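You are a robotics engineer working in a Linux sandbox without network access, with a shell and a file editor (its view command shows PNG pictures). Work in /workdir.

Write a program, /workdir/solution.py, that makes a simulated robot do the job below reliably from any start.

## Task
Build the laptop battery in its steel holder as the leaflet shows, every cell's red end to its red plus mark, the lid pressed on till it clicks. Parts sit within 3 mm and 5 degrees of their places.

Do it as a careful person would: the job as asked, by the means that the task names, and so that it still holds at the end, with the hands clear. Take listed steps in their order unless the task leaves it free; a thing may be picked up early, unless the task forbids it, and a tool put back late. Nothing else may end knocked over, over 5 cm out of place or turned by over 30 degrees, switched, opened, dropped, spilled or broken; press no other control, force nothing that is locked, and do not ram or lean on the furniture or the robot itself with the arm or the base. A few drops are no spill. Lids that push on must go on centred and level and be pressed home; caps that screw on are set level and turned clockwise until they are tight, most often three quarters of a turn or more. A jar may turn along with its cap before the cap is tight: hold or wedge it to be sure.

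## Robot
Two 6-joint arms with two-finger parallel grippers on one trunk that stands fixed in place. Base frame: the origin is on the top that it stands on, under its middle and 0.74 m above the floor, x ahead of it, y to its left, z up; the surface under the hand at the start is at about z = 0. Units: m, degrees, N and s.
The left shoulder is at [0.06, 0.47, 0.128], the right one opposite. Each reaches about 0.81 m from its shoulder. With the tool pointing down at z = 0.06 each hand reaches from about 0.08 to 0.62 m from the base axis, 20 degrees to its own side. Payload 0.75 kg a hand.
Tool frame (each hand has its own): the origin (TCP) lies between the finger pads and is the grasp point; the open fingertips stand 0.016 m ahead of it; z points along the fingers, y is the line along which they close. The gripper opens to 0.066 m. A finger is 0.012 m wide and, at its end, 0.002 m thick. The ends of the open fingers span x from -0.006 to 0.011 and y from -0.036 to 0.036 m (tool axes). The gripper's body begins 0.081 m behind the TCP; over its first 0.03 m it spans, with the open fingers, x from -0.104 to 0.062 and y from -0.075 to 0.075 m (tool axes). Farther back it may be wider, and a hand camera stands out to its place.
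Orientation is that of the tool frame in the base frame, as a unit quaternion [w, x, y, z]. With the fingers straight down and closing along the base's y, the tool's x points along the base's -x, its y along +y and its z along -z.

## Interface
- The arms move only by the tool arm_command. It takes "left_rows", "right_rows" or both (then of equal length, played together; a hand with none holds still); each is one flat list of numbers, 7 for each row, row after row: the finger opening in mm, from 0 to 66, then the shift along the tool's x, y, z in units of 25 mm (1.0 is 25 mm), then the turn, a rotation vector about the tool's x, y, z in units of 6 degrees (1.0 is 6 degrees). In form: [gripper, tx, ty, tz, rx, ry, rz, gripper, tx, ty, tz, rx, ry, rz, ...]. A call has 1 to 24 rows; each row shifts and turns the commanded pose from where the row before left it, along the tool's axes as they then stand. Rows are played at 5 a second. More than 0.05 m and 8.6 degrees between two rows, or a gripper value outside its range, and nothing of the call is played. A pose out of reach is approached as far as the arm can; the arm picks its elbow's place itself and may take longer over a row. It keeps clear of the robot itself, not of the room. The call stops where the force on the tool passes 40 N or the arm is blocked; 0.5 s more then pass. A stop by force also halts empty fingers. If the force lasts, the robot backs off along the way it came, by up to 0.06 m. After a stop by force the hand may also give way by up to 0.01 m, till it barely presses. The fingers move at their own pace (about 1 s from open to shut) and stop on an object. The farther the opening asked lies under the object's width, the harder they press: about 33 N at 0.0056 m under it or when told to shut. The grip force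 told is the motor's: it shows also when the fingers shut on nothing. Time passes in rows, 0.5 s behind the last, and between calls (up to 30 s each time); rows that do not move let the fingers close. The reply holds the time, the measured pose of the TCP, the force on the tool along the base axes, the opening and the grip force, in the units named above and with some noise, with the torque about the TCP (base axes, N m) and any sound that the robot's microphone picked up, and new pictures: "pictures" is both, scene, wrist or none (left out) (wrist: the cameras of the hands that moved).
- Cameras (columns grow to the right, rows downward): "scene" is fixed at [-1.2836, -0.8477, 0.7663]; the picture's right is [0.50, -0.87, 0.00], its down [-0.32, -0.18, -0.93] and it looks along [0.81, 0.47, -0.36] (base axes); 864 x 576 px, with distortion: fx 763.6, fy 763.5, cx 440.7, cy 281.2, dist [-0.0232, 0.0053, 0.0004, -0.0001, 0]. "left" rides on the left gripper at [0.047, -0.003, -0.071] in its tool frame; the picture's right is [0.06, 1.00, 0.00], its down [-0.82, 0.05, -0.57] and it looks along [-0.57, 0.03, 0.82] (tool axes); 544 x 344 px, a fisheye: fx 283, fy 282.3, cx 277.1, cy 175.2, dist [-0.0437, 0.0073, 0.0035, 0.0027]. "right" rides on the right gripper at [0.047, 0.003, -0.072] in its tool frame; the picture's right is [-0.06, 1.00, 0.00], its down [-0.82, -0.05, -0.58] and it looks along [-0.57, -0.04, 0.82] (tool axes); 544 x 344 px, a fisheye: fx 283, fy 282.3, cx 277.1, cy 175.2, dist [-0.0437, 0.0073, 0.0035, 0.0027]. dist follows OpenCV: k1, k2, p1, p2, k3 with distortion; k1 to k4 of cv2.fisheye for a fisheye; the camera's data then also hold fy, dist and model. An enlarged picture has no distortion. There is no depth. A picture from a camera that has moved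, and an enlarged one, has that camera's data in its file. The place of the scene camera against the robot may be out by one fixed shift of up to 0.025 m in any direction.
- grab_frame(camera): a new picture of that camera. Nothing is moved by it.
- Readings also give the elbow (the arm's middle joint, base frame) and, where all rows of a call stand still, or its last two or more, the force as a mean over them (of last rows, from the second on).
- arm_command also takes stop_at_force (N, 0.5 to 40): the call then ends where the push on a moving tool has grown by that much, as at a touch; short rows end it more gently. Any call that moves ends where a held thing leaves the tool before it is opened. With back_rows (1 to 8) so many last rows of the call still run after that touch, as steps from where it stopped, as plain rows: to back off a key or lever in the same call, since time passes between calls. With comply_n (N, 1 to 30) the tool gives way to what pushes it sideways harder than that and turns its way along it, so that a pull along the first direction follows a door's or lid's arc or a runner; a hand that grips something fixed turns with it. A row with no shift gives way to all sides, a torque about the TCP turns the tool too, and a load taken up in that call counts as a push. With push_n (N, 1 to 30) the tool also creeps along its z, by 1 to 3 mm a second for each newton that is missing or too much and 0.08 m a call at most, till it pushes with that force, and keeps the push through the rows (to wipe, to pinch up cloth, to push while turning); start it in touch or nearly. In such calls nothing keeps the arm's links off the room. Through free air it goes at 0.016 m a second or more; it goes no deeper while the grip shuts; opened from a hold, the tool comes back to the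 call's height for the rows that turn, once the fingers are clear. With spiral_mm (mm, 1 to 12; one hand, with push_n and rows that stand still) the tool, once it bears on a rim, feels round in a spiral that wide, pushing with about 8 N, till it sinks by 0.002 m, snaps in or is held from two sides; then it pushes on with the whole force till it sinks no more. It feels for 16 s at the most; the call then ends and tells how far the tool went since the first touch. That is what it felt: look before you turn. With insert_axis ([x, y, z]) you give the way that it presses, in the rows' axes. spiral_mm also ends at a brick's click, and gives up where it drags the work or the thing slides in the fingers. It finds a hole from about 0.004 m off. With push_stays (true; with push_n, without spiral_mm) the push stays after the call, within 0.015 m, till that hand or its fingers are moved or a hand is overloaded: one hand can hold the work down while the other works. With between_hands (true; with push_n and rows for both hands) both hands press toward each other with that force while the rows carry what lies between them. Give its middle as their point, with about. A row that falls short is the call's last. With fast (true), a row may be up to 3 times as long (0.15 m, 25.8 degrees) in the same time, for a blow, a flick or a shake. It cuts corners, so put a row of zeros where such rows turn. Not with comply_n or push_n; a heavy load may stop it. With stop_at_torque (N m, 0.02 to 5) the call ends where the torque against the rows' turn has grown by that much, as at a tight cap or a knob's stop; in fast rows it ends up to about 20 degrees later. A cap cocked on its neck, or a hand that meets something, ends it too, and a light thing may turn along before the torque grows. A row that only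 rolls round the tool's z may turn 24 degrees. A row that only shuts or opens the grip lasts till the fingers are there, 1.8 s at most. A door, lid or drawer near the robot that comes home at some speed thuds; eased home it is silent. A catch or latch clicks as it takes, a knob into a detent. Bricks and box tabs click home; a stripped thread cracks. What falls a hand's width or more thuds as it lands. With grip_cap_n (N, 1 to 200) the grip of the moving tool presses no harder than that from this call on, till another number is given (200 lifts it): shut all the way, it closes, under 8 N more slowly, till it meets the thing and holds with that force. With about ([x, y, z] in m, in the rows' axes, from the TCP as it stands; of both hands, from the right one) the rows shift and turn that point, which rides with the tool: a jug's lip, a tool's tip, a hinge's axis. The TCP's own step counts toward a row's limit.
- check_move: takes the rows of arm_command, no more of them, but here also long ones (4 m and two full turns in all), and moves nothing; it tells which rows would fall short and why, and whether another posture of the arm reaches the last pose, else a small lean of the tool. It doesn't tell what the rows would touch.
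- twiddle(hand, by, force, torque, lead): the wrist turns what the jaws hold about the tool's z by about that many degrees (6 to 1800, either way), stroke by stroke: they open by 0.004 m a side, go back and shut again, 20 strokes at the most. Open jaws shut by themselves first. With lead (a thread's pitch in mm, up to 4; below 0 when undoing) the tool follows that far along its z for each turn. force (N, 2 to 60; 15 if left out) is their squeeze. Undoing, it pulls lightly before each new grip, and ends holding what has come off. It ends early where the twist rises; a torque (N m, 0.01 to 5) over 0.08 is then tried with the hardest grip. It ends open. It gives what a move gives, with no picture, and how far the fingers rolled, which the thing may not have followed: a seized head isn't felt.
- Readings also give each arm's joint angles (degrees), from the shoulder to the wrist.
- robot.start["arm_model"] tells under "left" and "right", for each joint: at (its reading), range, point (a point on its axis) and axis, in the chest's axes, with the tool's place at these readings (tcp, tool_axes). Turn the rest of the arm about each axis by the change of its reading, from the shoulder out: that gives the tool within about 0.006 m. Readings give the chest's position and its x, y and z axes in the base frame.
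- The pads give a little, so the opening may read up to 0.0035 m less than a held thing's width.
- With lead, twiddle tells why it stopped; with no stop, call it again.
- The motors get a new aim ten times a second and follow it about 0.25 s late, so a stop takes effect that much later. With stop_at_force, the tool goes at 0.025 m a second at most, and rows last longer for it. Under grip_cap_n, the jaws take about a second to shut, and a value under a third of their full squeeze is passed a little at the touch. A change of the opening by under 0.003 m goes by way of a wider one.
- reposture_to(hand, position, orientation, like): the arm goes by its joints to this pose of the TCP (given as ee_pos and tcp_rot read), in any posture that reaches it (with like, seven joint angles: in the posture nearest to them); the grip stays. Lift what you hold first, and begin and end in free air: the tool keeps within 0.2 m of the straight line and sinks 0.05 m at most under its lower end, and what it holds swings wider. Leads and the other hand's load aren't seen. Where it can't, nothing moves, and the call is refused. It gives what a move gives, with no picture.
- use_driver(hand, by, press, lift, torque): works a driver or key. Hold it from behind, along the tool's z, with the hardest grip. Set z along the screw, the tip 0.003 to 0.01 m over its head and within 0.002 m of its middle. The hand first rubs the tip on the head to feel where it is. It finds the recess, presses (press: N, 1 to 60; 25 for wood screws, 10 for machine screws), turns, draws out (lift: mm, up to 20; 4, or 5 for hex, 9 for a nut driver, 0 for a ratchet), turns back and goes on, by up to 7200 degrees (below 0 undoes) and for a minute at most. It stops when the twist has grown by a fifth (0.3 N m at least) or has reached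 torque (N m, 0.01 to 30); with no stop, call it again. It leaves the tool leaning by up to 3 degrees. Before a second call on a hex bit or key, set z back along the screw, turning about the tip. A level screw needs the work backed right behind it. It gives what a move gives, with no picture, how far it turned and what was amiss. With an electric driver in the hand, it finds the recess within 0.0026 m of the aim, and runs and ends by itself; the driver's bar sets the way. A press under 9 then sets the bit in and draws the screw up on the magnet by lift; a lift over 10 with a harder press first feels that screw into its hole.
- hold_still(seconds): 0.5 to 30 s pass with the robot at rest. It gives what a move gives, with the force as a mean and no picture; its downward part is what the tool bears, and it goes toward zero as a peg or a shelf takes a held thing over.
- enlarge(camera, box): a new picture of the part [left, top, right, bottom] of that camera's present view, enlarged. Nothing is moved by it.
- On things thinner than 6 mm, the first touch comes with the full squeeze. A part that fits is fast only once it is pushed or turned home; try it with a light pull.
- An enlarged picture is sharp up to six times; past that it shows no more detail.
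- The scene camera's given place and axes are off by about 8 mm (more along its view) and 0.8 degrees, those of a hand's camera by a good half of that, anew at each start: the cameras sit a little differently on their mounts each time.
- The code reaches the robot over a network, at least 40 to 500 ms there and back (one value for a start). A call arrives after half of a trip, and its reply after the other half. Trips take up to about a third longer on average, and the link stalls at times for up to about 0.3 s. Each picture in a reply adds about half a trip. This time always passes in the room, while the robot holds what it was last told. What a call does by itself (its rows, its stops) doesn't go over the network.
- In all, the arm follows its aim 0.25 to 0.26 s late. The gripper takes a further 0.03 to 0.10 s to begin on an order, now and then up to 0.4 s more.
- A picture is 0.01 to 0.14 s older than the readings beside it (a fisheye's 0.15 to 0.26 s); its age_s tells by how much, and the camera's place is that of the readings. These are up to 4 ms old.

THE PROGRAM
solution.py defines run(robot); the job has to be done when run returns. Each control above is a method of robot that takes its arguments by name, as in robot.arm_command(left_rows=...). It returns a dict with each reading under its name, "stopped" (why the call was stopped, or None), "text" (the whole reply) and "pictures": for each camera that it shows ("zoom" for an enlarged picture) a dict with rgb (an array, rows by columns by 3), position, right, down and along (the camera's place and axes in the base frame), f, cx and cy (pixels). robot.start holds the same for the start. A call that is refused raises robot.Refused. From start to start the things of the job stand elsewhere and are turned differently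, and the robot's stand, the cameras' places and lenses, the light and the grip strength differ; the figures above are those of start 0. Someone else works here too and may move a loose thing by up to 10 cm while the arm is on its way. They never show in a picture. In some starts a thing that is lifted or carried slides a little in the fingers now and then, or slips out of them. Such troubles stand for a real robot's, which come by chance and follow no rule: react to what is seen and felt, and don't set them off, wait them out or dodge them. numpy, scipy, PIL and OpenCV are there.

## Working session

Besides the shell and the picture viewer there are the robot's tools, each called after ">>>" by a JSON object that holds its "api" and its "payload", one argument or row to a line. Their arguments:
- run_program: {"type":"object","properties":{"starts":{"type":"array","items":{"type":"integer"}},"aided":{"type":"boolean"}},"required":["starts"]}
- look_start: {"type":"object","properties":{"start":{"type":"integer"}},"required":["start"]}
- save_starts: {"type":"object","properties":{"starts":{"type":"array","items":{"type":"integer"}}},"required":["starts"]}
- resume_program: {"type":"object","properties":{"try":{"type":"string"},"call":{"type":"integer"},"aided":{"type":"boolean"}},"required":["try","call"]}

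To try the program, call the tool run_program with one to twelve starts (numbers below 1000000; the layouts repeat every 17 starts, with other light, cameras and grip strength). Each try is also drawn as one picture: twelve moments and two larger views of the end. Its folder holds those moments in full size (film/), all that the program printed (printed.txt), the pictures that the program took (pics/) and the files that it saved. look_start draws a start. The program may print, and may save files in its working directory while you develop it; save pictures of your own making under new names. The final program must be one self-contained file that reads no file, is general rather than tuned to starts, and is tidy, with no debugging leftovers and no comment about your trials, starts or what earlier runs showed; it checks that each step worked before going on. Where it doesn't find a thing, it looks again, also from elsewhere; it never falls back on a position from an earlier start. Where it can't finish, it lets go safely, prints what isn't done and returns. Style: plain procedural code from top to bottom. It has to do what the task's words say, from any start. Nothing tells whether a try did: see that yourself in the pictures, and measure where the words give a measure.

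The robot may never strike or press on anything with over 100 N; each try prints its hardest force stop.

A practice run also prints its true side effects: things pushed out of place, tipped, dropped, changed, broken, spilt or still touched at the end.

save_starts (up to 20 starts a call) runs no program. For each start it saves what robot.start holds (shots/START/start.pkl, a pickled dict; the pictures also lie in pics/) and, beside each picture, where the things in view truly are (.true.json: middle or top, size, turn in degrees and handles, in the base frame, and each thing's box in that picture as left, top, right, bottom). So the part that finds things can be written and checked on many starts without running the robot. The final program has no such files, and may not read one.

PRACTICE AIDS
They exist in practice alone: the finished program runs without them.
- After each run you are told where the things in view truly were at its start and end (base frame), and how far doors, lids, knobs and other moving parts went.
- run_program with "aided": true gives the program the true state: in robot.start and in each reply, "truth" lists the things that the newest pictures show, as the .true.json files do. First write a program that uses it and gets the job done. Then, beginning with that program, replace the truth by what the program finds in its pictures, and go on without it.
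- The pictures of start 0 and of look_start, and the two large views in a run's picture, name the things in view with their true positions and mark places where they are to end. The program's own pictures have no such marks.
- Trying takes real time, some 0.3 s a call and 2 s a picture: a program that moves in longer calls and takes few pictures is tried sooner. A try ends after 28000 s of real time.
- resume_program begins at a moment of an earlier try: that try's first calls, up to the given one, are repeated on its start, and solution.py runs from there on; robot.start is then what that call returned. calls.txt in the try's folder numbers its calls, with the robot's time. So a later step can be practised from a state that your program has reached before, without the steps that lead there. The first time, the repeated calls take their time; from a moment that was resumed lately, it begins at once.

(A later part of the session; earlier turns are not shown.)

```bash
cd /workdir/src; cat a_geometry.py b_vision.py
```

```text
"""Build the six-cell laptop battery in its steel holder, guided by the two hand cameras.

Lengths are in mm and angles in degrees. A pose is a 4 x 4 matrix in the base frame. A thing's x
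points to the battery's plus end, its y to the rear and its z up. A hand's origin lies between the
ends of its fingers; its z points up the fingers, and its x is the way its camera looks.
"""
from contextlib import suppress

import cv2
import numpy as np
from numpy.linalg import inv, norm
from scipy.ndimage import gaussian_filter1d
from scipy.spatial import ConvexHull
from scipy.spatial.transform import Rotation


# ---------------------------------------------------------------- poses

def pose(x=0.0, y=0.0, z=0.0, yaw=0.0, pitch=0.0, roll=0.0):
    out = np.eye(4)
    out[:3, :3] = Rotation.from_euler("ZYX", [yaw, pitch, roll], degrees=True).as_matrix()
    out[:3, 3] = x, y, z
    return out


def from_twist(twist):
    out = np.eye(4)
    out[:3, :3] = Rotation.from_rotvec(twist[3:], degrees=True).as_matrix()
    out[:3, 3] = twist[:3]
    return out


def to_twist(frame):
    return np.r_[frame[:3, 3], Rotation.from_matrix(frame[:3, :3]).as_rotvec(degrees=True)]


def moved(frame, points):
    return np.asarray(points, float) @ frame[:3, :3].T + frame[:3, 3]


def put_at(frame, point):
    return pose(*(point - frame[:3, 3])) @ frame


def bearing(way):
    return np.degrees(np.arctan2(way[1], way[0]))


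def level(frame, z=0.0):
    return pose(frame[0, 3], frame[1, 3], z, bearing(frame[:, 0]))


def is_near(first, second, distance):
    return norm(first[:3, 3] - second[:3, 3]) < distance


def unit(vectors):
    return vectors / (norm(vectors, axis=-1, keepdims=True) + 1e-12)


# ---------------------------------------------------------------- shapes of the things

def solid(points, tint):
    """A convex body of one colour, with its faces and the edges between them."""
    points = np.array(points, float)
    hull = ConvexHull(points)
    ends, sides = [], []
    for i, neighbours in enumerate(hull.neighbors):
        for k, j in enumerate(neighbours):
            if i < j and hull.equations[i, :3] @ hull.equations[j, :3] < 0.9999:
                ends.append(np.delete(hull.simplices[i], k))
                sides.append(hull.equations[[i, j]])
    middle = points.mean(0)
    return {"points": points, "ends": np.array(ends), "sides": np.array(sides), "tint": tint, "middle": middle,
            "radius": norm(points - middle, axis=1).max(), "planes": np.unique(hull.equations.round(6), axis=0)}


def corners(xs, ys, zs):
    return [(x, y, z) for x in xs for y in ys for z in zs]


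def box(xs, ys, zs, tint):
    return solid(corners(xs, ys, zs), tint)


def rod(profile, tint):
    angles = np.radians(np.arange(0, 360, 12))
    return solid([(x, radius * np.cos(a), radius * np.sin(a)) for x, radius in profile for a in angles], tint)


def holder_shape():
    shape = [box((-125, 125), (-48, 48), (0, 12), "steel"), box((-99.7, 99.7), (-46.95, -36.05), (12, 12.1), "yellow")]
    bar = [(0, 12), (0, 16.2), (1.9, 18.3), (4.6, 18.3), (4.6, 12)]
    for a in (-1, 1):
        for b in (-1, 1):
            shape.append(solid([(a * (107.8 + d), b * y, z) for d, z in bar for y in (12.3, 28.4)], "blue"))
            shape.append(solid([(a * x, b * (28.3 + d), z) for d, z in bar for x in (91.6, 112.4)], "blue"))
    return shape


def shell_shape():
    shape = [box((-106.9, 106.9), (-27.45, 27.45), (0, 2), "black"), box((-105, 105), (15.7, 17.8), (2, 10.5), "black"),
             box((-105, 105), (-6.3, -3.8), (2, 10.5), "black"), box((-105.1, 105.1), (20.45, 25.65), (2, 9.2), "white")]
    wall = [(0, 0), (0, 11.6), (0.5, 12.1), (1.5, 12.1), (1.5, 0)]
    for a in (-1, 1):
        shape.append(solid([(x, a * (27.5 - d), z) for d, z in wall for x in (-106.4, 106.4)], "black"))
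        shape.append(solid([(a * (106.9 - d), y, z) for d, z in wall for y in (-27, 27)], "black"))
        shape.append(box((a * 57.1, a * 105.1), (17.8, 20.45), (2, 9.2), "white"))
        shape += [box((a * PITCH / 2 + b * 2.1, a * PITCH / 2 + b * 3), (-26, 16), (2, 8), "black") for b in (-1, 1)]
    for x in (-PITCH, 0, PITCH):
        for y in (REAR_ROW, FRONT_ROW):
            shape += [box((x + 15.5, x + 30.1), (y - 6.4, y + 6.45), (2, 2.03), "red"),
                      box((x + 18.05, x + 27.45), (y - 0.25, y + 1.85), (2, 2.05), "white"),
                      box((x + 21.7, x + 23.8), (y - 3.95, y + 5.6), (2, 2.05), "white"),
                      box((x - 27.5, x - 23.15), (y + 0.7, y + 2.85), (2, 2.05), "white")]
    return shape


def fingertips(opening):
    shape, y = [], opening / 2
    for a in (-1, 1):
        shape.append(solid(corners((-5, 5), (a * (y - 0.15), a * (y + 1.45)), (0,))
                           + corners((-9, 14), (a * (y + 2.4), a * (y + 14.35)), (24,)), "black"))
        shape.append(box((-9.5, 14.5), (a * (y + 2), a * (y + 15)), (24, 25), "hidden"))
    return shape


def fingers(opening):
    """Somewhat more than what the fingers hide from their camera."""
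    shape, y = [], opening / 2 - 0.2
    for a in (-1, 1):
        shape.append(solid(corners((-5.4, 5.4), (a * (y - 0.3), a * (y + 2)), (0,))
                           + corners((-16.5, 28.5), (a * (y + 5), a * (y + 36)), (56,)), "hidden"))
        shape.append(box((-16.5, 22.5), (a * (y + 8), a * (y + 45)), (41, 76), "hidden"))
    return shape


PITCH, REAR_ROW, FRONT_ROW = 71.9, 6.0, -16.0
SHAPES = {
    "holder": holder_shape(),
    "shell": shell_shape(),
    "rack": [box((-105, 105), (-30, 30), (0, 5), "tan"), box((-19, 99), (-4, 4), (5, 13), "tan"),
             box((-92.7, -83.7), (-24, 24), (5, 13), "tan"), box((-52.7, -43.7), (-24, 24), (5, 13), "tan")],
    "plate": [box((-1.8, 1.8), (-19.8, 19.8), (15, 17), "ivory"), box((-0.8, 0.8), (-19.8, 19.8), (0, 4.5), "ivory"),
              box((-1.8, 1.8), (-19.8, -17.8), (4.5, 15), "ivory"), box((-1.8, 1.8), (17.8, 19.8), (4.5, 15), "ivory"),
              box((-1.8, 1.8), (-17.8, 17.8), (4.5, 15), "steel")],
    "board": [box((-55, 55), (-0.8, 0.8), (0, 16), "olive"), box((-13.1, 13.1), (0.8, 5.6), (10.2, 16.4), "blue")],
    "cell": [rod(((-32.3, 8.4), (-31.7, 9), (20.5, 9)), "green"), rod(((20.5, 9), (31, 9)), "red"),
             rod(((-32.45, 7.4), (-32.3, 7.4)), "metal")],
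    "lid": [solid(corners((-109, 109), (-29.5, 29.5), (0, 13.7)) + corners((-108.7, 108.7), (-29.2, 29.2), (14,)), "black"),
            box((-48.6, 22.25), (-5.2, 4.6), (14, 14.1), "white")],
    "mast": [rod(((0, 50), (55, 50), (130, 35)), "hidden")],
    "fallen_plate": [box((-19.8, 19.8), (-8.5, 8.5), (-1.5, 1.5), "pale")],
    "fallen_board": [box((-55, 55), (-8, 8), (-0.8, 0.8), "moss"), box((-13.1, 13.1), (2.2, 8.4), (0.8, 5.6), "blue")],
}

# The mix of red, green and blue that rises on entering a body of each tint.
CONTRAST = {"red": (1, -0.5, -0.5), "green": (-0.8, 1, -0.2), "blue": (-1, 0, 1), "yellow": (0.5, 0.5, -1), "tan": (1, 0, -1),
            "black": (-0.33, -0.33, -0.33), "white": (0, 0.5, 0.5), "ivory": (-0.5, 0, 1), "olive": (-1.2, 2, -0.8),
            "metal": (0.8, -1, 0.2), "pale": (0, 0.5, 0.5), "moss": (-1.2, 2, -0.8)}
FAINT = ("metal", "olive")

# Where the parts stand in the parts rack.
RACKED = {"plate 1": pose(-88.2, 0, 5), "plate 2": pose(-48.2, 0, 5), "board": pose(40, 0.2, 5)}
# Where the shell belongs on the holder and the other parts on the shell, in the leaflet's order.
SEATS = {"shell": pose(0, 0, 12), "plate 1": pose(-PITCH / 2, -5, 2), "plate 2": pose(PITCH / 2, -5, 2),
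         "board": pose(0, 19.4, 2),
         "cell 1": pose(PITCH, REAR_ROW, 11), "cell 2": pose(0, REAR_ROW, 11), "cell 3": pose(-PITCH, REAR_ROW, 11),
         "cell 4": pose(PITCH, FRONT_ROW, 11), "cell 5": pose(0, FRONT_ROW, 11), "cell 6": pose(-PITCH, FRONT_ROW, 11),
         "lid": pose(0, 0, 7.6)}


def kind(name):
    return name.split()[0]


def hidden(name):
    """The thing's shape as something that only blocks the view."""
    return [dict(body, tint="hidden") for body in SHAPES[kind(name)]]


# ---------------------------------------------------------------- pictures

def project(picture, points):
    if picture.get("model") != "fisheye":
        return picture["f"] * points[:, :2] / np.maximum(points[:, 2:], 1e-3) + (picture["cx"], picture["cy"])
    radius = norm(points[:, :2], axis=1, keepdims=True) + 1e-9
    angle = np.arctan2(radius, points[:, 2:])
    bent = angle * np.polyval([*picture["dist"][::-1], 1], angle ** 2)
    return points[:, :2] * bent / radius * (picture["f"], picture["fy"]) + (picture["cx"] - 0.5, picture["cy"] - 0.5)


def rays(picture, pixels):
    if picture.get("model") != "fisheye":
        return unit(np.c_[(pixels - (picture["cx"], picture["cy"])) / picture["f"], np.ones(len(pixels))])
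    flat = (pixels - (picture["cx"] - 0.5, picture["cy"] - 0.5)) / (picture["f"], picture["fy"])
    angle = bent = norm(flat, axis=1, keepdims=True)
    for _ in range(8):
        angle = bent / np.polyval([*picture["dist"][::-1], 1], angle ** 2)
    return np.c_[unit(flat) * np.sin(angle), np.cos(angle)]


def sample(image, pixels):
    pixels = pixels.astype(np.float32)
    return cv2.remap(image.astype(np.float32), pixels[..., 0], pixels[..., 1], cv2.INTER_LINEAR, borderMode=cv2.BORDER_REPLICATE)


def in_picture(picture, pixels):
    return np.all((pixels > 4) & (pixels < np.array(picture["rgb"].shape[1::-1]) - 5), axis=-1)


def cast(scene, directions):
    """Distance and tint of what each ray meets first; the scene lists (pose before the camera, shape)."""
    depth, tint = np.full(len(directions), np.inf), np.full(len(directions), "", "U8")
    for frame, shape in scene:
        eye, ways = inv(frame)[:3, 3], directions @ frame[:3, :3]
        for body in shape:
            toward = body["middle"] - eye
            near = np.flatnonzero(toward @ toward - (ways @ toward) ** 2 < body["radius"] ** 2)
            if len(near):
                slope = ways[near] @ body["planes"][:, :3].T + 1e-12
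                reach = -(body["planes"] @ np.r_[eye, 1]) / slope
                enter, leave = np.where(slope < 0, reach, -np.inf).max(1), np.where(slope > 0, reach, np.inf).min(1)
                hit = (enter < leave) & (enter > 0) & (enter < depth[near])
                depth[near[hit]], tint[near[hit]] = enter[hit], body["tint"]
    return depth, tint


def outline(picture, frame, model, others):
    """Points of the model's visible colour borders, with their inward direction in the picture and their contrast.

    A point is worth the more, the fewer others share its tint and direction.
    """
    found = [np.zeros((0, 12))]
    tints = []
    for place, shape in model:
        eye = inv(frame @ place)[:, 3]
        for body in shape:
            if body["tint"] in CONTRAST:
                facing = body["sides"] @ eye > 0
                for a, b in body["points"][body["ends"][facing[:, 0] != facing[:, 1]]]:
                    count = int(min(150, picture["f"] * norm(unit(a - eye[:3]) - unit(b - eye[:3])) / 5 + 0.7))
                    a, b, middle = moved(place, [a, b, body["middle"]])
                    points = a + np.outer((np.arange(count) + 0.5) / max(count, 1), b - a)
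                    found.append(np.c_[points, np.tile(np.r_[b - a, middle, CONTRAST[body["tint"]]], (count, 1))])
                    tints += [body["tint"]] * count
    found = np.vstack(found)
    seen = moved(frame, found[:, :3])
    keep = in_picture(picture, project(picture, seen)) & (seen[:, 2] > 10)
    points, along, middle, contrast = np.hsplit(found[keep], 4)
    seen, tints = seen[keep], np.array(tints, "U8")[keep]
    pixels = project(picture, seen)
    inward = unit(project(picture, moved(frame, points + 1e-3 * along)) - pixels) @ [[0, 1], [-1, 0]]
    inward *= np.sign(np.sum((project(picture, moved(frame, points + 1e-3 * (middle - points))) - pixels) * inward, 1))[:, None]
    scene = [(frame @ place, shape) for place, shape in model] + others
    depth, met = cast(scene, rays(picture, np.vstack([pixels, pixels + 1.5 * inward, pixels - 1.5 * inward])))
    _, inside, outside = np.split(met, 3)
    keep = (depth[:len(seen)] > norm(seen, axis=1) - 0.5) & (inside == tints) & (outside != tints) & (outside != "hidden")
    group = np.unique(np.char.add(tints, np.abs(along).argmax(1).astype(str))[keep], return_inverse=True)[1]
    return {"picture": picture, "points": points[keep], "pixels": pixels[keep], "inward": inward[keep], "contrast": contrast[keep],
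            "tints": tints[keep], "worth": np.bincount(group)[group] ** -0.5}


def find_edges(border, reach):
    """Adds where the picture shows each point of the border, within reach pixels, and how clearly."""
    steps = np.arange(-reach - 3, reach + 3.01, 0.5)
    line = border["pixels"][:, None] + steps[:, None] * border["inward"][:, None]
    beside = (border["inward"] @ [[0, 1], [-1, 0]])[:, None]
    colours = sum(sample(border["picture"]["rgb"], line + side * beside) for side in (-1.5, 0, 1.5)) / 3
    rise = 2 * gaussian_filter1d(np.sum(colours * border["contrast"][:, None], 2), 1.6, order=1, mode="nearest")
    before, here, after, steps = rise[:, 5:-7], rise[:, 6:-6], rise[:, 7:-5], steps[6:-6]
    peaks = np.where((here >= before) & (here > after), here, 0)
    best = np.arange(len(here)), np.argmax(peaks * np.exp(-0.5 * (steps / (0.8 * reach)) ** 2), 1)
    fine = 0.25 * (after - before)[best] / np.maximum((2 * here - before - after)[best], 1e-6)
    shift = np.where(peaks[best] > 0, steps[best[1]] + fine, 0)
    border.update(edges=border["pixels"] + shift[:, None] * border["inward"], clear=np.clip((peaks[best] - 1) / 3, 0, 1),
                  reach=np.full(len(shift), reach))


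def fit(views, model, placed, doubt, guess, reaches):
    """Finds the numbers x for which the model, at placed(view, x) before the camera, lies on the pictures' edges.

    doubt is how far from zero each number is likely to be.
    """
    x, stiffness = np.array(guess, float), np.diag(np.array(doubt, float) ** -2)
    for reach in reaches:
        borders = [(view, outline(picture, placed(view, x), model, view["others"])) for view in views for picture in view["pictures"]]
        borders = [(view, border) for view, border in borders if len(border["points"]) > 5]
        if not borders:
            break
        for view, border in borders:
            zoom = border["picture"]["f"] / view["pictures"][0]["f"]
            find_edges(border, max(3, round(reach * zoom ** (1 if reach > 3 else 0.5))))
        clear, scale = (np.concatenate([border[key] for _, border in borders]) for key in ("clear", "reach"))
        for width in (1, 0.7, 0.5, 0.35, 0.25, 0.25):
            misses = misfit(borders, placed, x)
            slopes = np.transpose([(misfit(borders, placed, x + step) - misses) / 1e-3 for step in 1e-3 * np.eye(len(x))])
            weights = clear / (1 + (misses / (width * scale)) ** 2) ** 2 / 4
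            x -= np.linalg.solve(slopes.T @ (weights[:, None] * slopes) + stiffness, slopes.T @ (weights * misses) + stiffness @ x)
    return x


def misfit(borders, placed, x):
    return np.concatenate([np.sum((project(b["picture"], moved(placed(view, x), b["points"])) - b["edges"]) * b["inward"], 1)
                           for view, b in borders])


def contrast_at(border, pixels):
    """How plainly, from -1 to 1, the picture shows each point of the border at those pixels."""
    image = cv2.GaussianBlur(border["picture"]["rgb"].astype(np.float32), (0, 0), 1.2)
    rise = sample(image, pixels + 2 * border["inward"]) - sample(image, pixels - 2 * border["inward"])
    return np.tanh(np.sum(rise * border["contrast"], -1) / 15)


def shown(view, model, frame):
    """How plainly, up to 1, the view shows the borders of all the model's tints at that pose before the camera."""
    borders = [outline(picture, frame, model, view["others"]) for picture in view["pictures"]]
    borders = [dict(border, plain=contrast_at(border, border["pixels"][None])[0]) for border in borders if len(border["points"]) > 5]
    if not borders:
        return 0.0
    plain, worth, tints = (np.concatenate([border[key] for border in borders]) for key in ("plain", "worth", "tints"))
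    names, counts = np.unique(tints, return_counts=True)
    scores = [max(0.03, np.average(plain[tints == name], weights=worth[tints == name])) for name in names]
    return np.exp(np.average(np.log(scores), weights=np.minimum(counts, 10) * ~np.isin(names, FAINT) + 1e-6))


def scan(view, model, frame, spans, step):
    """The twist, on a grid of that step within the spans, at which the model's outline shows the most contrast."""
    picture = view["pictures"][0]
    border = outline(picture, frame, model, view["others"])
    if len(border["points"]) <= 5:
        return np.zeros(6)
    few = np.unique((np.cumsum(border["worth"]) * 250 / border["worth"].sum()).astype(int), return_index=True)[1]
    worth = np.maximum(border["worth"], border["worth"].sum() / 250)[few]
    border.update({key: border[key][few] for key in ("points", "inward", "contrast")})
    steps = [step] * 3 + [np.degrees(step / norm(border["points"], axis=1).max())] * 3
    axes = [size * np.arange(-int(span / size), int(span / size) + 1) for span, size in zip(spans, steps)]
    shifts, twists, scores = np.array(corners(*axes[:3])), [], []
    for turn in corners(*axes[3:]):
        cloud = moved(from_twist((0, 0, 0) + turn), border["points"]) + shifts[:, None]
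        pixels = project(picture, moved(frame, cloud.reshape(-1, 3))).reshape(len(shifts), -1, 2)
        twists.append(np.c_[shifts, np.tile(turn, (len(shifts), 1))])
        scores.append(np.average(contrast_at(border, pixels), 1, worth))
    return np.vstack(twists)[np.argmax(np.concatenate(scores) - 0.003 * norm(np.vstack(twists), axis=1))]


def tint_masks(rgb):
    """The pixels of each tint, judged against the grey of the table."""
    colours = cv2.GaussianBlur(rgb.astype(np.float32), (0, 0), 0.7) + 8
    red, blue, light = np.log(colours[..., 0] / colours[..., 1]), np.log(colours[..., 2] / colours[..., 1]), colours.mean(2)
    grey = (np.abs(red) < 0.2) & (np.abs(blue) < 0.2) & (light > 0.7 * np.percentile(light, 80))
    if grey.any():
        red, blue, light = red - np.median(red[grey]), blue - np.median(blue[grey]), light / np.median(light[grey])
    pale = cv2.morphologyEx(np.log(np.maximum(light, 0.75)) + np.minimum(blue, 0), cv2.MORPH_CLOSE, np.ones((7, 7)))
    pale = cv2.morphologyEx(pale, cv2.MORPH_TOPHAT, np.ones((31, 31)))
    return {"red": (red > 0.35) & (blue > -0.3), "green": (red < -0.3) & (blue < 0.05), "blue": (blue > 0.2) & (red < -0.1),
            "yellow": (blue < -0.45) & (red > -0.05) & (red < 0.3), "tan": (blue > -0.45) & (blue < -0.13) & (red > 0.03) & (red < 0.3),
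            "black": (light < 0.6) & (np.abs(red) < 0.3) & (np.abs(blue) < 0.3), "pale": np.minimum(pale / 0.2, 1) * (light > 1.02),
            "moss": (red < -0.1) & (blue < -0.1) & (blue < red / 2)}


def match(views, shape, height, tints, middle, spans, count):
    """The likeliest level poses of a shape, as (score, pose), in a map of the table made from the views."""
    step, rim = 2.5, 2.5 * round(max(norm(body["points"], axis=1).max() for body in shape) / 2.5 + 8)
    xs, ys = np.meshgrid(*(np.arange(m - span - rim, m + span + rim, step) for m, span in zip(middle, spans)))
    maps, cover = np.zeros((len(tints),) + xs.shape, np.float32), np.full(xs.shape, 1e-6, np.float32)
    for view in views:
        picture = view["pictures"][0]
        points = moved(inv(view["camera"]), np.c_[xs.ravel(), ys.ravel(), np.full(xs.size, height)])
        pixels = project(picture, points)
        free = in_picture(picture, pixels) & ~np.isin(cast(view["others"], unit(points))[1], ("hidden", "steel", "white", "blue"))
        weight = (free * ((view["camera"][2, 3] - height) / norm(points, axis=1)) ** 6).reshape(xs.shape)
        masks = tint_masks(picture["rgb"])
        maps += [weight * sample(masks[tint], pixels.reshape(xs.shape + (2,))) for tint in tints]
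        cover += weight
    us, vs = np.meshgrid(*[np.arange(-rim, rim + 0.1, step)] * 2)
    plan = cast([(pose(z=-1e5), shape)], unit(np.c_[us.ravel(), vs.ravel(), np.full(us.size, -1e5)]))[1].reshape(us.shape)
    yaws = np.arange(0, 360, 3)
    scores = np.zeros((len(yaws), len(xs) - len(us) + 1, xs.shape[1] - len(us) + 1), np.float32)
    for tint, seen in zip(tints, maps / cover):
        mask = (plan == tint).astype(np.float32)
        stencil = cv2.GaussianBlur(mask, (0, 0), 1.5) - 0.9 * cv2.GaussianBlur(mask, (0, 0), 5)
        stencil /= np.sum(stencil * mask)
        for k, yaw in enumerate(yaws):
            turned = cv2.warpAffine(stencil, cv2.getRotationMatrix2D((rim / step, rim / step), -float(yaw), 1), stencil.shape)
            scores[k] += np.log(np.clip(cv2.matchTemplate(seen, turned, cv2.TM_CCORR), 1e-3, None)) / len(tints)
    xs, ys = xs[:scores.shape[1], :scores.shape[2]] + rim, ys[:scores.shape[1], :scores.shape[2]] + rim
    found = []
    for _ in range(count):
        k, i, j = np.unravel_index(scores.argmax(), scores.shape)
        found.append((np.exp(scores[k, i, j]), pose(xs[i, j], ys[i, j], 0, yaws[k])))
        apart = np.abs(moved(inv(found[-1][1]), np.stack([xs, ys, 0 * xs], -1)))
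        scores[:, (apart[..., 0] < rim) & (apart[..., 1] < rim / 4)] = -np.inf
    return found
```

```bash
cd /workdir/src; cat c_motion.py d_find.py
```

```text
# ---------------------------------------------------------------- moving an arm

UPPER_ARM, FOREARM, WRIST = 305.94, 300.0, 199.8
HAND = pose(2.5, 0, 16, pitch=180)  # the hand's frame in the tool's
STRAIGHT = pose(pitch=90)[:3, :3]  # the tool's axes when the wrist is not bent


def joints_at(arm, hand):
    tool = hand @ inv(HAND)
    x, y, z = wrist = tool[:3, 3] - WRIST * tool[:3, 2] - arm["shoulder"]
    elbow = np.arccos(np.clip((wrist @ wrist - UPPER_ARM ** 2 - FOREARM ** 2) / (2 * UPPER_ARM * FOREARM), -1, 1))
    lift = -np.arctan2(z, np.hypot(x, y)) - np.arctan2(FOREARM * np.sin(elbow), UPPER_ARM + FOREARM * np.cos(elbow))
    forearm = Rotation.from_euler("ZY", [np.arctan2(y, x), lift + elbow])
    twist, bend, roll = (forearm.inv() * Rotation.from_matrix(tool[:3, :3] @ STRAIGHT.T)).as_euler("XYX")
    if np.cos(twist) < 0:
        twist, bend, roll = twist - np.pi * np.sign(twist), -bend, roll - np.pi * np.sign(roll)
    return np.degrees([np.arctan2(y, x), lift, elbow, twist, bend, roll])


def hand_at(arm, joints):
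    frame = pose(*arm["shoulder"], joints[0], joints[1]) @ pose(UPPER_ARM, pitch=joints[2]) @ pose(FOREARM)
    frame[:3, :3] = frame[:3, :3] @ Rotation.from_euler("XYX", joints[3:], degrees=True).as_matrix() @ STRAIGHT
    return frame @ pose(z=WRIST) @ HAND


def reading(arm, name):
    return np.array(arm["reply"][arm["side"] + "_" + name])


def read_pose(arm):
    """The hand's pose as the motors tell it."""
    tool = pose(*1000 * reading(arm, "ee_pos"))
    tool[:3, :3] = Rotation.from_quat(np.roll(reading(arm, "tcp_rot"), -1)).as_matrix()
    return tool @ HAND


def hand_pose(arm):
    """The hand's pose with the joints' errors taken out."""
    return hand_at(arm, joints_at(arm, read_pose(arm)) + arm["errors"])


def rows_through(arm, goals, stride=25, turn=8):
    rows, tool = [], read_pose(arm) @ inv(HAND)
    for goal in goals:
        goal = hand_at(arm, joints_at(arm, goal) - arm["errors"]) @ inv(HAND)
        way = to_twist(inv(tool) @ goal)
        count = int(max(norm(way[:3]) / stride, norm(way[3:]) / turn)) + 1
        for k in range(count):
            shift = Rotation.from_rotvec(-way[3:] * k / count, degrees=True).apply(way[:3] / count)
            rows.append([arm["opening"], *shift / 25, *way[3:] / count / 6])
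        tool = goal
    return rows


def play(arm, rows, **options):
    for first in range(0, len(rows), 24):
        flat = [float(value) for row in rows[first:first + 24] for value in row]
        arm["reply"] = arm["robot"].arm_command(**{arm["side"] + "_rows": flat}, **options)
        arm["clicked"] |= any(sound in str(arm["reply"].get("heard")) for sound in ("snap", "click"))
        if arm["reply"]["stopped"]:
            raise RuntimeError(arm["reply"]["stopped"])
        if "leant on" in arm["reply"]["text"]:
            raise RuntimeError("an arm has touched something")


def rest(arm, count):
    return [[arm["opening"], 0, 0, 0, 0, 0, 0]] * count


def go(arm, *goals, stride=25):
    play(arm, rows_through(arm, goals, stride) + rest(arm, 1))
    arm["strain"] = arm["strain"] + to_twist(inv(hand_pose(arm)) @ goals[-1])


def set_opening(arm, opening, **options):
    arm["opening"] = opening
    play(arm, rest(arm, 4), **options)


def outward(arm, point):
    return unit((point - arm["shoulder"]) * (1, 1, 0))


def from_shoulder(arm, frame):
    return norm(frame[:2, 3] - arm["shoulder"][:2])


def rise(arm, height):
    """Lifts the hand slowly by at least that much, leaning the aim against the sag toward the shoulder."""
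    start = hand_pose(arm)
    go(arm, pose(*5 * outward(arm, start[:3, 3]) + (0, 0, 14)) @ start, pose(*6 * outward(arm, start[:3, 3]) + (0, 0, height + 14)) @ start, stride=6)
    short = start[2, 3] + height - hand_pose(arm)[2, 3]
    if short > 3:
        go(arm, pose(z=short + 3) @ hand_pose(arm), stride=6)


def hub(arm):
    """A place on the arm's own side where the hand can turn freely, clear of the mast and the shoulder."""
    return pose(160, 220 * arm["sign"], 70, -90 * arm["sign"])


def off_mast(hand):
    """The hand's pose, moved outward as far as it takes to keep the open fingers clear of the mast."""
    return pose(*unit(hand[:2, 3]) * max(0, 120 - norm(hand[:2, 3]))) @ hand


def route(arm, goal):
    """A way to the goal that stays above the things on the table and makes its large turns at the hub."""
    now, middle = hand_pose(arm), hub(arm)
    first, last = (pose(z=max(0, middle[2, 3] - end[2, 3])) @ end for end in (now, goal))
    turn = norm(to_twist(inv(now) @ goal)[3:])
    if norm(goal[:2, 3] - now[:2, 3]) < 170 and turn < 40:
        return [first, last, goal]
    return [first, put_at(now, middle[:3, 3])] + [middle] * int(turn > 120) + [put_at(goal, middle[:3, 3]), last, goal]


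def upright_at_hub(arm, hand):
    """The pose high over the hub from which the wrist has only to bend to point the hand that way."""
    bend = np.degrees(np.arccos(hand[2, 2])) * unit(np.cross(hand[:3, 2], (0, 0, 1)))
    return put_at(from_twist(np.r_[0, 0, 0, bend]) @ hand, hub(arm)[:3, 3] + (0, 0, 80))


def travel(arm, goal):
    now = hand_pose(arm)
    if now[2, 2] < 0.82 and now[2, 3] > 120:
        go(arm, now @ pose(z=40), upright_at_hub(arm, now), stride=15)
    go(arm, *route(arm, goal))


def in_reach(arm, goals):
    flat = [float(value) for row in rows_through(arm, goals, 1000, 90) for value in row]
    return "short" not in arm["robot"].check_move(**{arm["side"] + "_rows": flat})["text"]


def park(arm):
    spot = pose(220, 330 * arm["sign"], 180, -90 * arm["sign"])
    if norm(spot[:3, 3] - hand_pose(arm)[:3, 3]) > 60:
        travel(arm, spot)


def inch(arm, goal, way, step, gain=0.55, slack=1.0):
    """One short step along the way, which also makes up for part of the error across it.

    Errors that are smaller than the jerk of a sticking joint are left alone.
    """
    now = hand_pose(arm)
    error, up = goal[:3, 3] - now[:3, 3], now[:3, 2]
    error -= error @ way * way
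    across = np.cross((0, 0, 1), outward(arm, now[:3, 3]))
    swing, twist = error @ across, to_twist(goal @ inv(now))[3:] @ up
    error -= swing * across
    swing, twist = swing * (abs(swing) > 0.4 * slack), twist * (abs(twist) > 0.15 * slack)
    turn = gain * (np.degrees(np.cross(swing * across, up) / (WRIST + 16)) + twist * up)
    go(arm, put_at(from_twist(np.r_[0, 0, 0, turn]) @ now, now[:3, 3] + gain * (error + swing * across) + step * way))
    if "out of reach" in arm["reply"]["text"]:
        raise RuntimeError("the hand cannot get there")


def glide(arm, goal, up=(0, 0, 1), mouth=0.0, force=6.5, beyond=0.0):
    """Lowers the hand to the goal, or up to `beyond` past it, till it bears on something; gives its height above the goal.

    Just over the height `mouth` it slows down till it is lined up.
    """
    up, forces = np.array(up, float), []
    for _ in range(70):
        error = goal[:3, 3] - hand_pose(arm)[:3, 3]
        height = -error @ up
        forces.append(reading(arm, "contact_force"))
        push = forces[-1] - np.median(forces[:7], 0)
        touching = push @ up > 2 or norm(push) > 4
        if not touching:
            arm["strain"] = np.zeros(6)
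        if height < 0.5 - beyond or push @ up > force:
            break
        astray = 0 < mouth < height < mouth + 4 and norm(error + height * up) > 0.8
        inch(arm, goal, -up, 0.5 if astray else np.clip(0.09 * height, 1.5, 5), 0 if touching or height < mouth - 4 else 0.55)
    return height


def slide(arm, way, length, gain=0.0):
    """Moves the hand sideways by that length, or till what it holds meets a wall."""
    start, free = hand_pose(arm), reading(arm, "contact_force")
    for _ in range(16):
        if (hand_pose(arm) - start)[:3, 3] @ way > length or (free - reading(arm, "contact_force")) @ way > 6:
            break
        inch(arm, start, way, 1, gain)


def haul(arm, way, length):
    """Moves the hand that far along the way with what it bears on, under a light push down."""
    start = hand_pose(arm)
    for _ in range(45):
        force = reading(arm, "contact_force")
        if (hand_pose(arm) - start)[:3, 3] @ way > length or force @ way < -33:
            break
        go(arm, pose(*2.5 * way + (0, 0, np.clip(0.3 * (force[2] - 3), -0.8, 2.5))) @ hand_pose(arm))
    ease(arm)


def drag(arm, spot, way, length):
    """Sets the shut fingers on what lies at the spot, leaning away from the mast, and draws it that far along the way."""
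    ahead = way * np.sign(way @ outward(arm, spot))
    lean = np.cross((0, 0, 1), unit(spot)) * np.clip(85 - norm(spot) / 2, 0, 22)
    goal = pose(*spot) @ from_twist(np.r_[0, 0, 0, lean]) @ pose(yaw=bearing(ahead), pitch=10)
    arm["opening"] = 0
    travel(arm, pose(z=32) @ goal)
    glide(arm, goal, force=3, beyond=8)
    haul(arm, way, length)
    rise(arm, 25)


def press(arm, way, force):
    play(arm, rest(arm, 12), push_n=force, insert_axis=(way @ (hand_pose(arm) @ inv(HAND))[:3, :3]).tolist())


def ease(arm, lift=0.0):
    """Takes back what the aim has gone past the hand since it touched, so that the arm stops pushing."""
    go(arm, pose(z=lift) @ hand_pose(arm) @ from_twist(-arm["strain"]))
    arm["strain"] = np.zeros(6)


# ---------------------------------------------------------------- finding things

SHOWN = 0.35  # the least score at which a thing counts as seen
# For each kind: the height of its tell-tale colours, those colours, the height of its origin and the least score in a map.
LOOKS = {"shell": (5, ("red", "black"), 0, 0.35), "lid": (10, ("black",), 0, 0.4), "rack": (5, ("tan",), 0, 0.35),
         "cell": (15, ("green", "red"), 14, 0.4)}


def new_arm(robot, side, built):
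    """An arm's state. Each arm keeps its own map of the things; both share the list of parts that are built in."""
    sign = 1 if side == "left" else -1
    arm = {"robot": robot, "side": side, "sign": sign, "shoulder": np.array([60.0, 470 * sign, 128]), "reply": robot.start,
           "errors": np.zeros(6), "strain": np.zeros(6), "opening": 66, "held": None, "things": {}, "homes": {},
           "shell": SEATS["shell"], "built": built, "misses": [], "in_vain": 0, "fingers_found": False, "clicked": False}
    picture = robot.start["pictures"][side]
    camera = pose(*1000 * np.array(picture["position"]))
    camera[:3, :3] = Rotation.from_matrix(np.c_[picture["right"], picture["down"], picture["along"]]).as_matrix()
    arm["eye"] = inv(read_pose(arm)) @ camera
    return arm


def look(arm, zoom=0, toward=None):
    """A view from the hand's camera; zoom adds an enlargement, that many pixels wide, round a point."""
    play(arm, rest(arm, 2), pictures="wrist")
    pictures, hand = [arm["reply"]["pictures"][arm["side"]]], hand_pose(arm)
    if zoom:
        middle = project(pictures[0], moved(inv(hand @ arm["eye"]), [toward]))[0]
        left, top = np.clip(middle - zoom / 2, 0, np.array(pictures[0]["rgb"].shape[1::-1]) - zoom).astype(int).tolist()
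        pictures.append(arm["robot"].enlarge(camera=arm["side"], box=[left, top, left + zoom, top + zoom])["pictures"]["zoom"])
    return {"pictures": pictures, "hand": hand, "camera": hand @ arm["eye"], "joints": joints_at(arm, read_pose(arm)),
            "others": [(inv(arm["eye"]), fingers(arm["width"] if arm["held"] else arm["opening"])),
                       (inv(hand @ arm["eye"]) @ pose(pitch=-90), SHAPES["mast"])]}


def measure(view, things, names, doubt, *searches, riders=(), least=SHOWN):
    """Corrects the poses of the named things, as one rigid group, if the view shows them; tells how plainly it does.

    doubt and each search hold three shifts and three turns along the axes of the first thing.
    Riders go along with the group and hide parts of it.
    """
    first, lens = things[names[0]], inv(view["camera"])
    model = [(inv(first) @ things[name], SHAPES[kind(name)]) for name in names]
    model += [(inv(first) @ things[name], hidden(name)) for name in riders]
    names = [*names, *riders]
    view = dict(view, others=view["others"] + [(lens @ things[name], SHAPES[kind(name)]) for name in things if name not in names])
    guess = np.eye(4)
    for spans in searches:
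        guess = guess @ from_twist(scan(view, model, lens @ first @ guess, spans, norm((lens @ first)[:3, 3]) / 100))
    found = first @ from_twist(fit([view], model, lambda _, x: lens @ first @ from_twist(x), doubt, to_twist(guess), (5, 3, 3, 2)))
    score = shown(view, model, lens @ found)
    if score > least:
        things.update({name: found @ place for name, (place, _) in zip(names, model)})
    return score


def find_fingers(arm):
    """Corrects where the camera sits on the hand, from its view of the open fingers."""
    view = dict(look(arm, 250, moved(hand_pose(arm), (0, 0, 5))), others=[])
    model, frame = [(np.eye(4), fingertips(66))], inv(arm["eye"])
    guess = scan(view, model, frame, (16, 16, 18, 0, 0, 0), 1.3)
    found = frame @ from_twist(fit([view], model, lambda _, x: frame @ from_twist(x), (8, 8, 8, 0.3, 0.3, 0.3), guess, (4, 3, 2)))
    if shown(view, model, found) > 0.8:
        arm["eye"], arm["fingers_found"] = inv(found), True


def find_holder(arm):
    """The holder's rough pose, and the views from above that it took to find it."""
    views = []
    travel(arm, pose(z=110) @ hub(arm))
    for x, y in ((160, 30), (115, 85), (230, 70), (160, -60)):
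        go(arm, pose(x, y * arm["sign"], 180, -90 * arm["sign"], 15 + y / 10))
        views.append(look(arm))
        if arm["held"]:
            views[-1]["others"].append((inv(arm["eye"]) @ arm["grasp"], hidden(arm["held"])))
        score, holder = match(views, SHAPES["holder"], 14, ("blue", "yellow"), (150, 0), (170, 170), 1)[0]
        plain = measure(views[-1], {"holder": holder}, ["holder"], (10, 10, 10, 3, 3, 4), (12, 12, 0, 0, 0, 4))
        if score > (0.25 if plain > 0.85 else 0.6):
            return holder, views
    raise RuntimeError("the holder was not found")


def calibrate(arm):
    """Finds the holder, and the errors of the arm's joints from views of it."""
    holder, views = find_holder(arm)
    views = views[-1:]

    def placed(view, x):
        camera = hand_at(arm, view["joints"] + x[:6]) @ pose(pitch=x[6], roll=x[7]) @ arm["eye"]
        return inv(camera) @ holder @ pose(x[8], x[9], 0, x[10])

    model, doubt = [(np.eye(4), SHAPES["holder"])], (0.7, 1, 1, 3, 2, 3, 0.4, 0.4, 30, 30, 6)
    x = fit(views, model, placed, doubt, np.r_[arm["errors"], np.zeros(5)], (14, 10, 6, 3))
    for spot in (pose(10, 0, 110), pose(20, 0, 45), pose(-45, 0, 55), pose(0, 0, 75, 60 * arm["sign"])):
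        arm["errors"] = x[:6]
        go(arm, off_mast(holder @ pose(x[8], x[9]) @ facing(arm, holder) @ spot))
        if not arm["fingers_found"]:
            find_fingers(arm)
        views.append(look(arm))
        x = fit(views, model, placed, doubt, x, (24, 16, 10, 6, 3, 2))
        if min(shown(view, model, placed(view, x)) for view in views) < 0.6:
            raise RuntimeError("the holder is not where it was seen")
    if not arm["fingers_found"]:
        raise RuntimeError(f"the {arm['side']} camera does not show its fingers")
    arm["errors"], arm["eye"] = x[:6], pose(pitch=x[6], roll=x[7]) @ arm["eye"]
    arm["things"]["holder"] = holder @ pose(x[8], x[9], 0, x[10])


def survey(arm):
    """Views that cover the table on the arm's side, from other places after each search in vain."""
    views, shift = [], (0, 35, -20)[arm["in_vain"] % 3]
    arm["opening"] = 66
    travel(arm, pose(z=110) @ hub(arm))
    for x, y in ((220, 250), (170, 330), (60, 270), (170, 130), (150, 30)):
        go(arm, pose(x + shift, y * arm["sign"], 200, -90 * arm["sign"], min(20, 10 + y / 10)))
        views.append(look(arm))
    return views


def gap_to(things, name, point):
    """The level way from a thing's outline to the point; zero if the point is over the thing."""
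    local, body = moved(inv(things[name]), point), SHAPES[kind(name)][0]["points"]
    return things[name][:3, :3] @ ((local - np.clip(local, body.min(0), body.max(0))) * (1, 1, 0))


def confirm(views, things, wanted, spot):
    """The score and the pose of a thing near that spot, on the table or on top of something, in the view that shows most of it."""
    model = [(spot, SHAPES[wanted])]
    view = max(views, key=lambda view: len(outline(view["pictures"][0], inv(view["camera"]), model, view["others"])["points"]))
    sight, tries = view["camera"][:3, 3] - spot[:3, 3], []
    on_top = any(not gap_to(things, name, spot[:3, 3]).any() for name in ("holder", "lid") if name in things)
    for raised in (0,) if wanted == "rack" else (0, 10, 20)[on_top:]:
        for yaw in (0, 180) if wanted in ("lid", "rack") else (0,):
            group = {wanted: pose(*sight * raised / sight[2]) @ spot @ pose(yaw=yaw)}
            if wanted == "rack":
                group["board"] = group["rack"] @ RACKED["board"]
            tilt = 0.5 + raised / 2
            score = measure(view, group, list(group), (8, 8, 3, 0.01 if wanted == "cell" else tilt, tilt, 4), (9, 9, 0, 0, 0, 4))
            tries.append((score - raised / 300, group[wanted]))
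        if max(score for score, _ in tries) > 0.8:
            break
    return max(tries, key=lambda found: found[0])


def spot_things(arm, views, wanted):
    """The poses of the loose things of that kind that the views show, the plainest first."""
    height, tints, base, least = LOOKS[wanted]
    found = match(views, SHAPES[wanted], height, tints, (140, 170 * arm["sign"]), (320, 320), 9 if wanted == "cell" else 4)
    found = [confirm(views, arm["things"], wanted, pose(z=base) @ spot) for score, spot in found if score > least]
    spots = [seat_of(arm, name) for name in arm["built"] if kind(name) == wanted]
    count = len(spots)
    for score, spot in sorted(found, key=lambda found: -found[0]):
        on_holder = norm(gap_to(arm["things"], "holder", spot[:3, 3])) < 16
        if score > (0.78 if wanted == "cell" and not on_holder else 0.62) and all(norm(spot[:2, 3] - other[:2, 3]) > 14 for other in spots):
            spots.append(spot)
    return spots[count:]


def take_stock(arm):
    """Makes the arm's map of the loose things anew, and gives the views."""
    views, things = survey(arm), arm["things"]
    loose = [name for name in SEATS if name not in arm["built"]]
    for name in loose + ["rack"]:
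        things.pop(name, None)
    for wanted in LOOKS:
        names = [name for name in loose + ["rack"] * ("board" in loose) if kind(name) == wanted]
        if names:
            things.update(zip(names, sorted(spot_things(arm, views, wanted)[:len(names)], key=lambda spot: -from_shoulder(arm, spot))))
    if "rack" in things:
        things.update({name: things["rack"] @ RACKED[name] for name in loose if name in RACKED})
    return views


def seat_of(arm, name):
    holder = arm["things"]["holder"]
    return holder @ SEATS[name] if name == "shell" else holder @ arm["shell"] @ SEATS[name]


def see_holder(arm, view, span=4):
    """Corrects the pose of the holder, and of the shell in its corners; tells whether the view shows them."""
    built, holder = arm["built"], level(arm["things"]["holder"])
    things = dict(arm["things"], holder=holder)
    things.update({name: holder @ arm["shell"] @ (np.eye(4) if name == "shell" else SEATS[name]) for name in built})
    search = (span, span, 0, 0, 0, span / 6)
    score = measure(view, things, ["holder"] + built[:1], (4, 4, 1, 0.3, 0.3, 2), search, riders=built[1:], least=0.3)
    if score < (0.3 if is_near(holder, things["holder"], 3) else 0.55):
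        return False
    if built:
        measure(view, things, ["holder"], (0.7, 0.7, 0.01, 0.01, 0.01, 0.3), riders=built)
        measure(view, things, ["shell"], (0.7, 0.7, 0.01, 0.01, 0.01, 0.3), riders=built[1:])
        arm["shell"] = inv(things["holder"]) @ things["shell"]
    arm["things"].update(things)
    return True


def view_holder(arm, x, zoom=0, toward=(0, 0, 0)):
    """A view of the holder with the open hand over its x; follows the holder if it has been moved."""
    arm["opening"] = 66
    for _ in range(3):
        holder = arm["things"]["holder"]
        travel(arm, off_mast(holder @ pose(x, 0, 56) @ facing(arm, holder)))
        view = look(arm, zoom, moved(holder, toward))
        if see_holder(arm, view, 14):
            return view
        arm["things"]["holder"] = find_holder(arm)[0]
    raise RuntimeError("the holder is not where it was seen")
```

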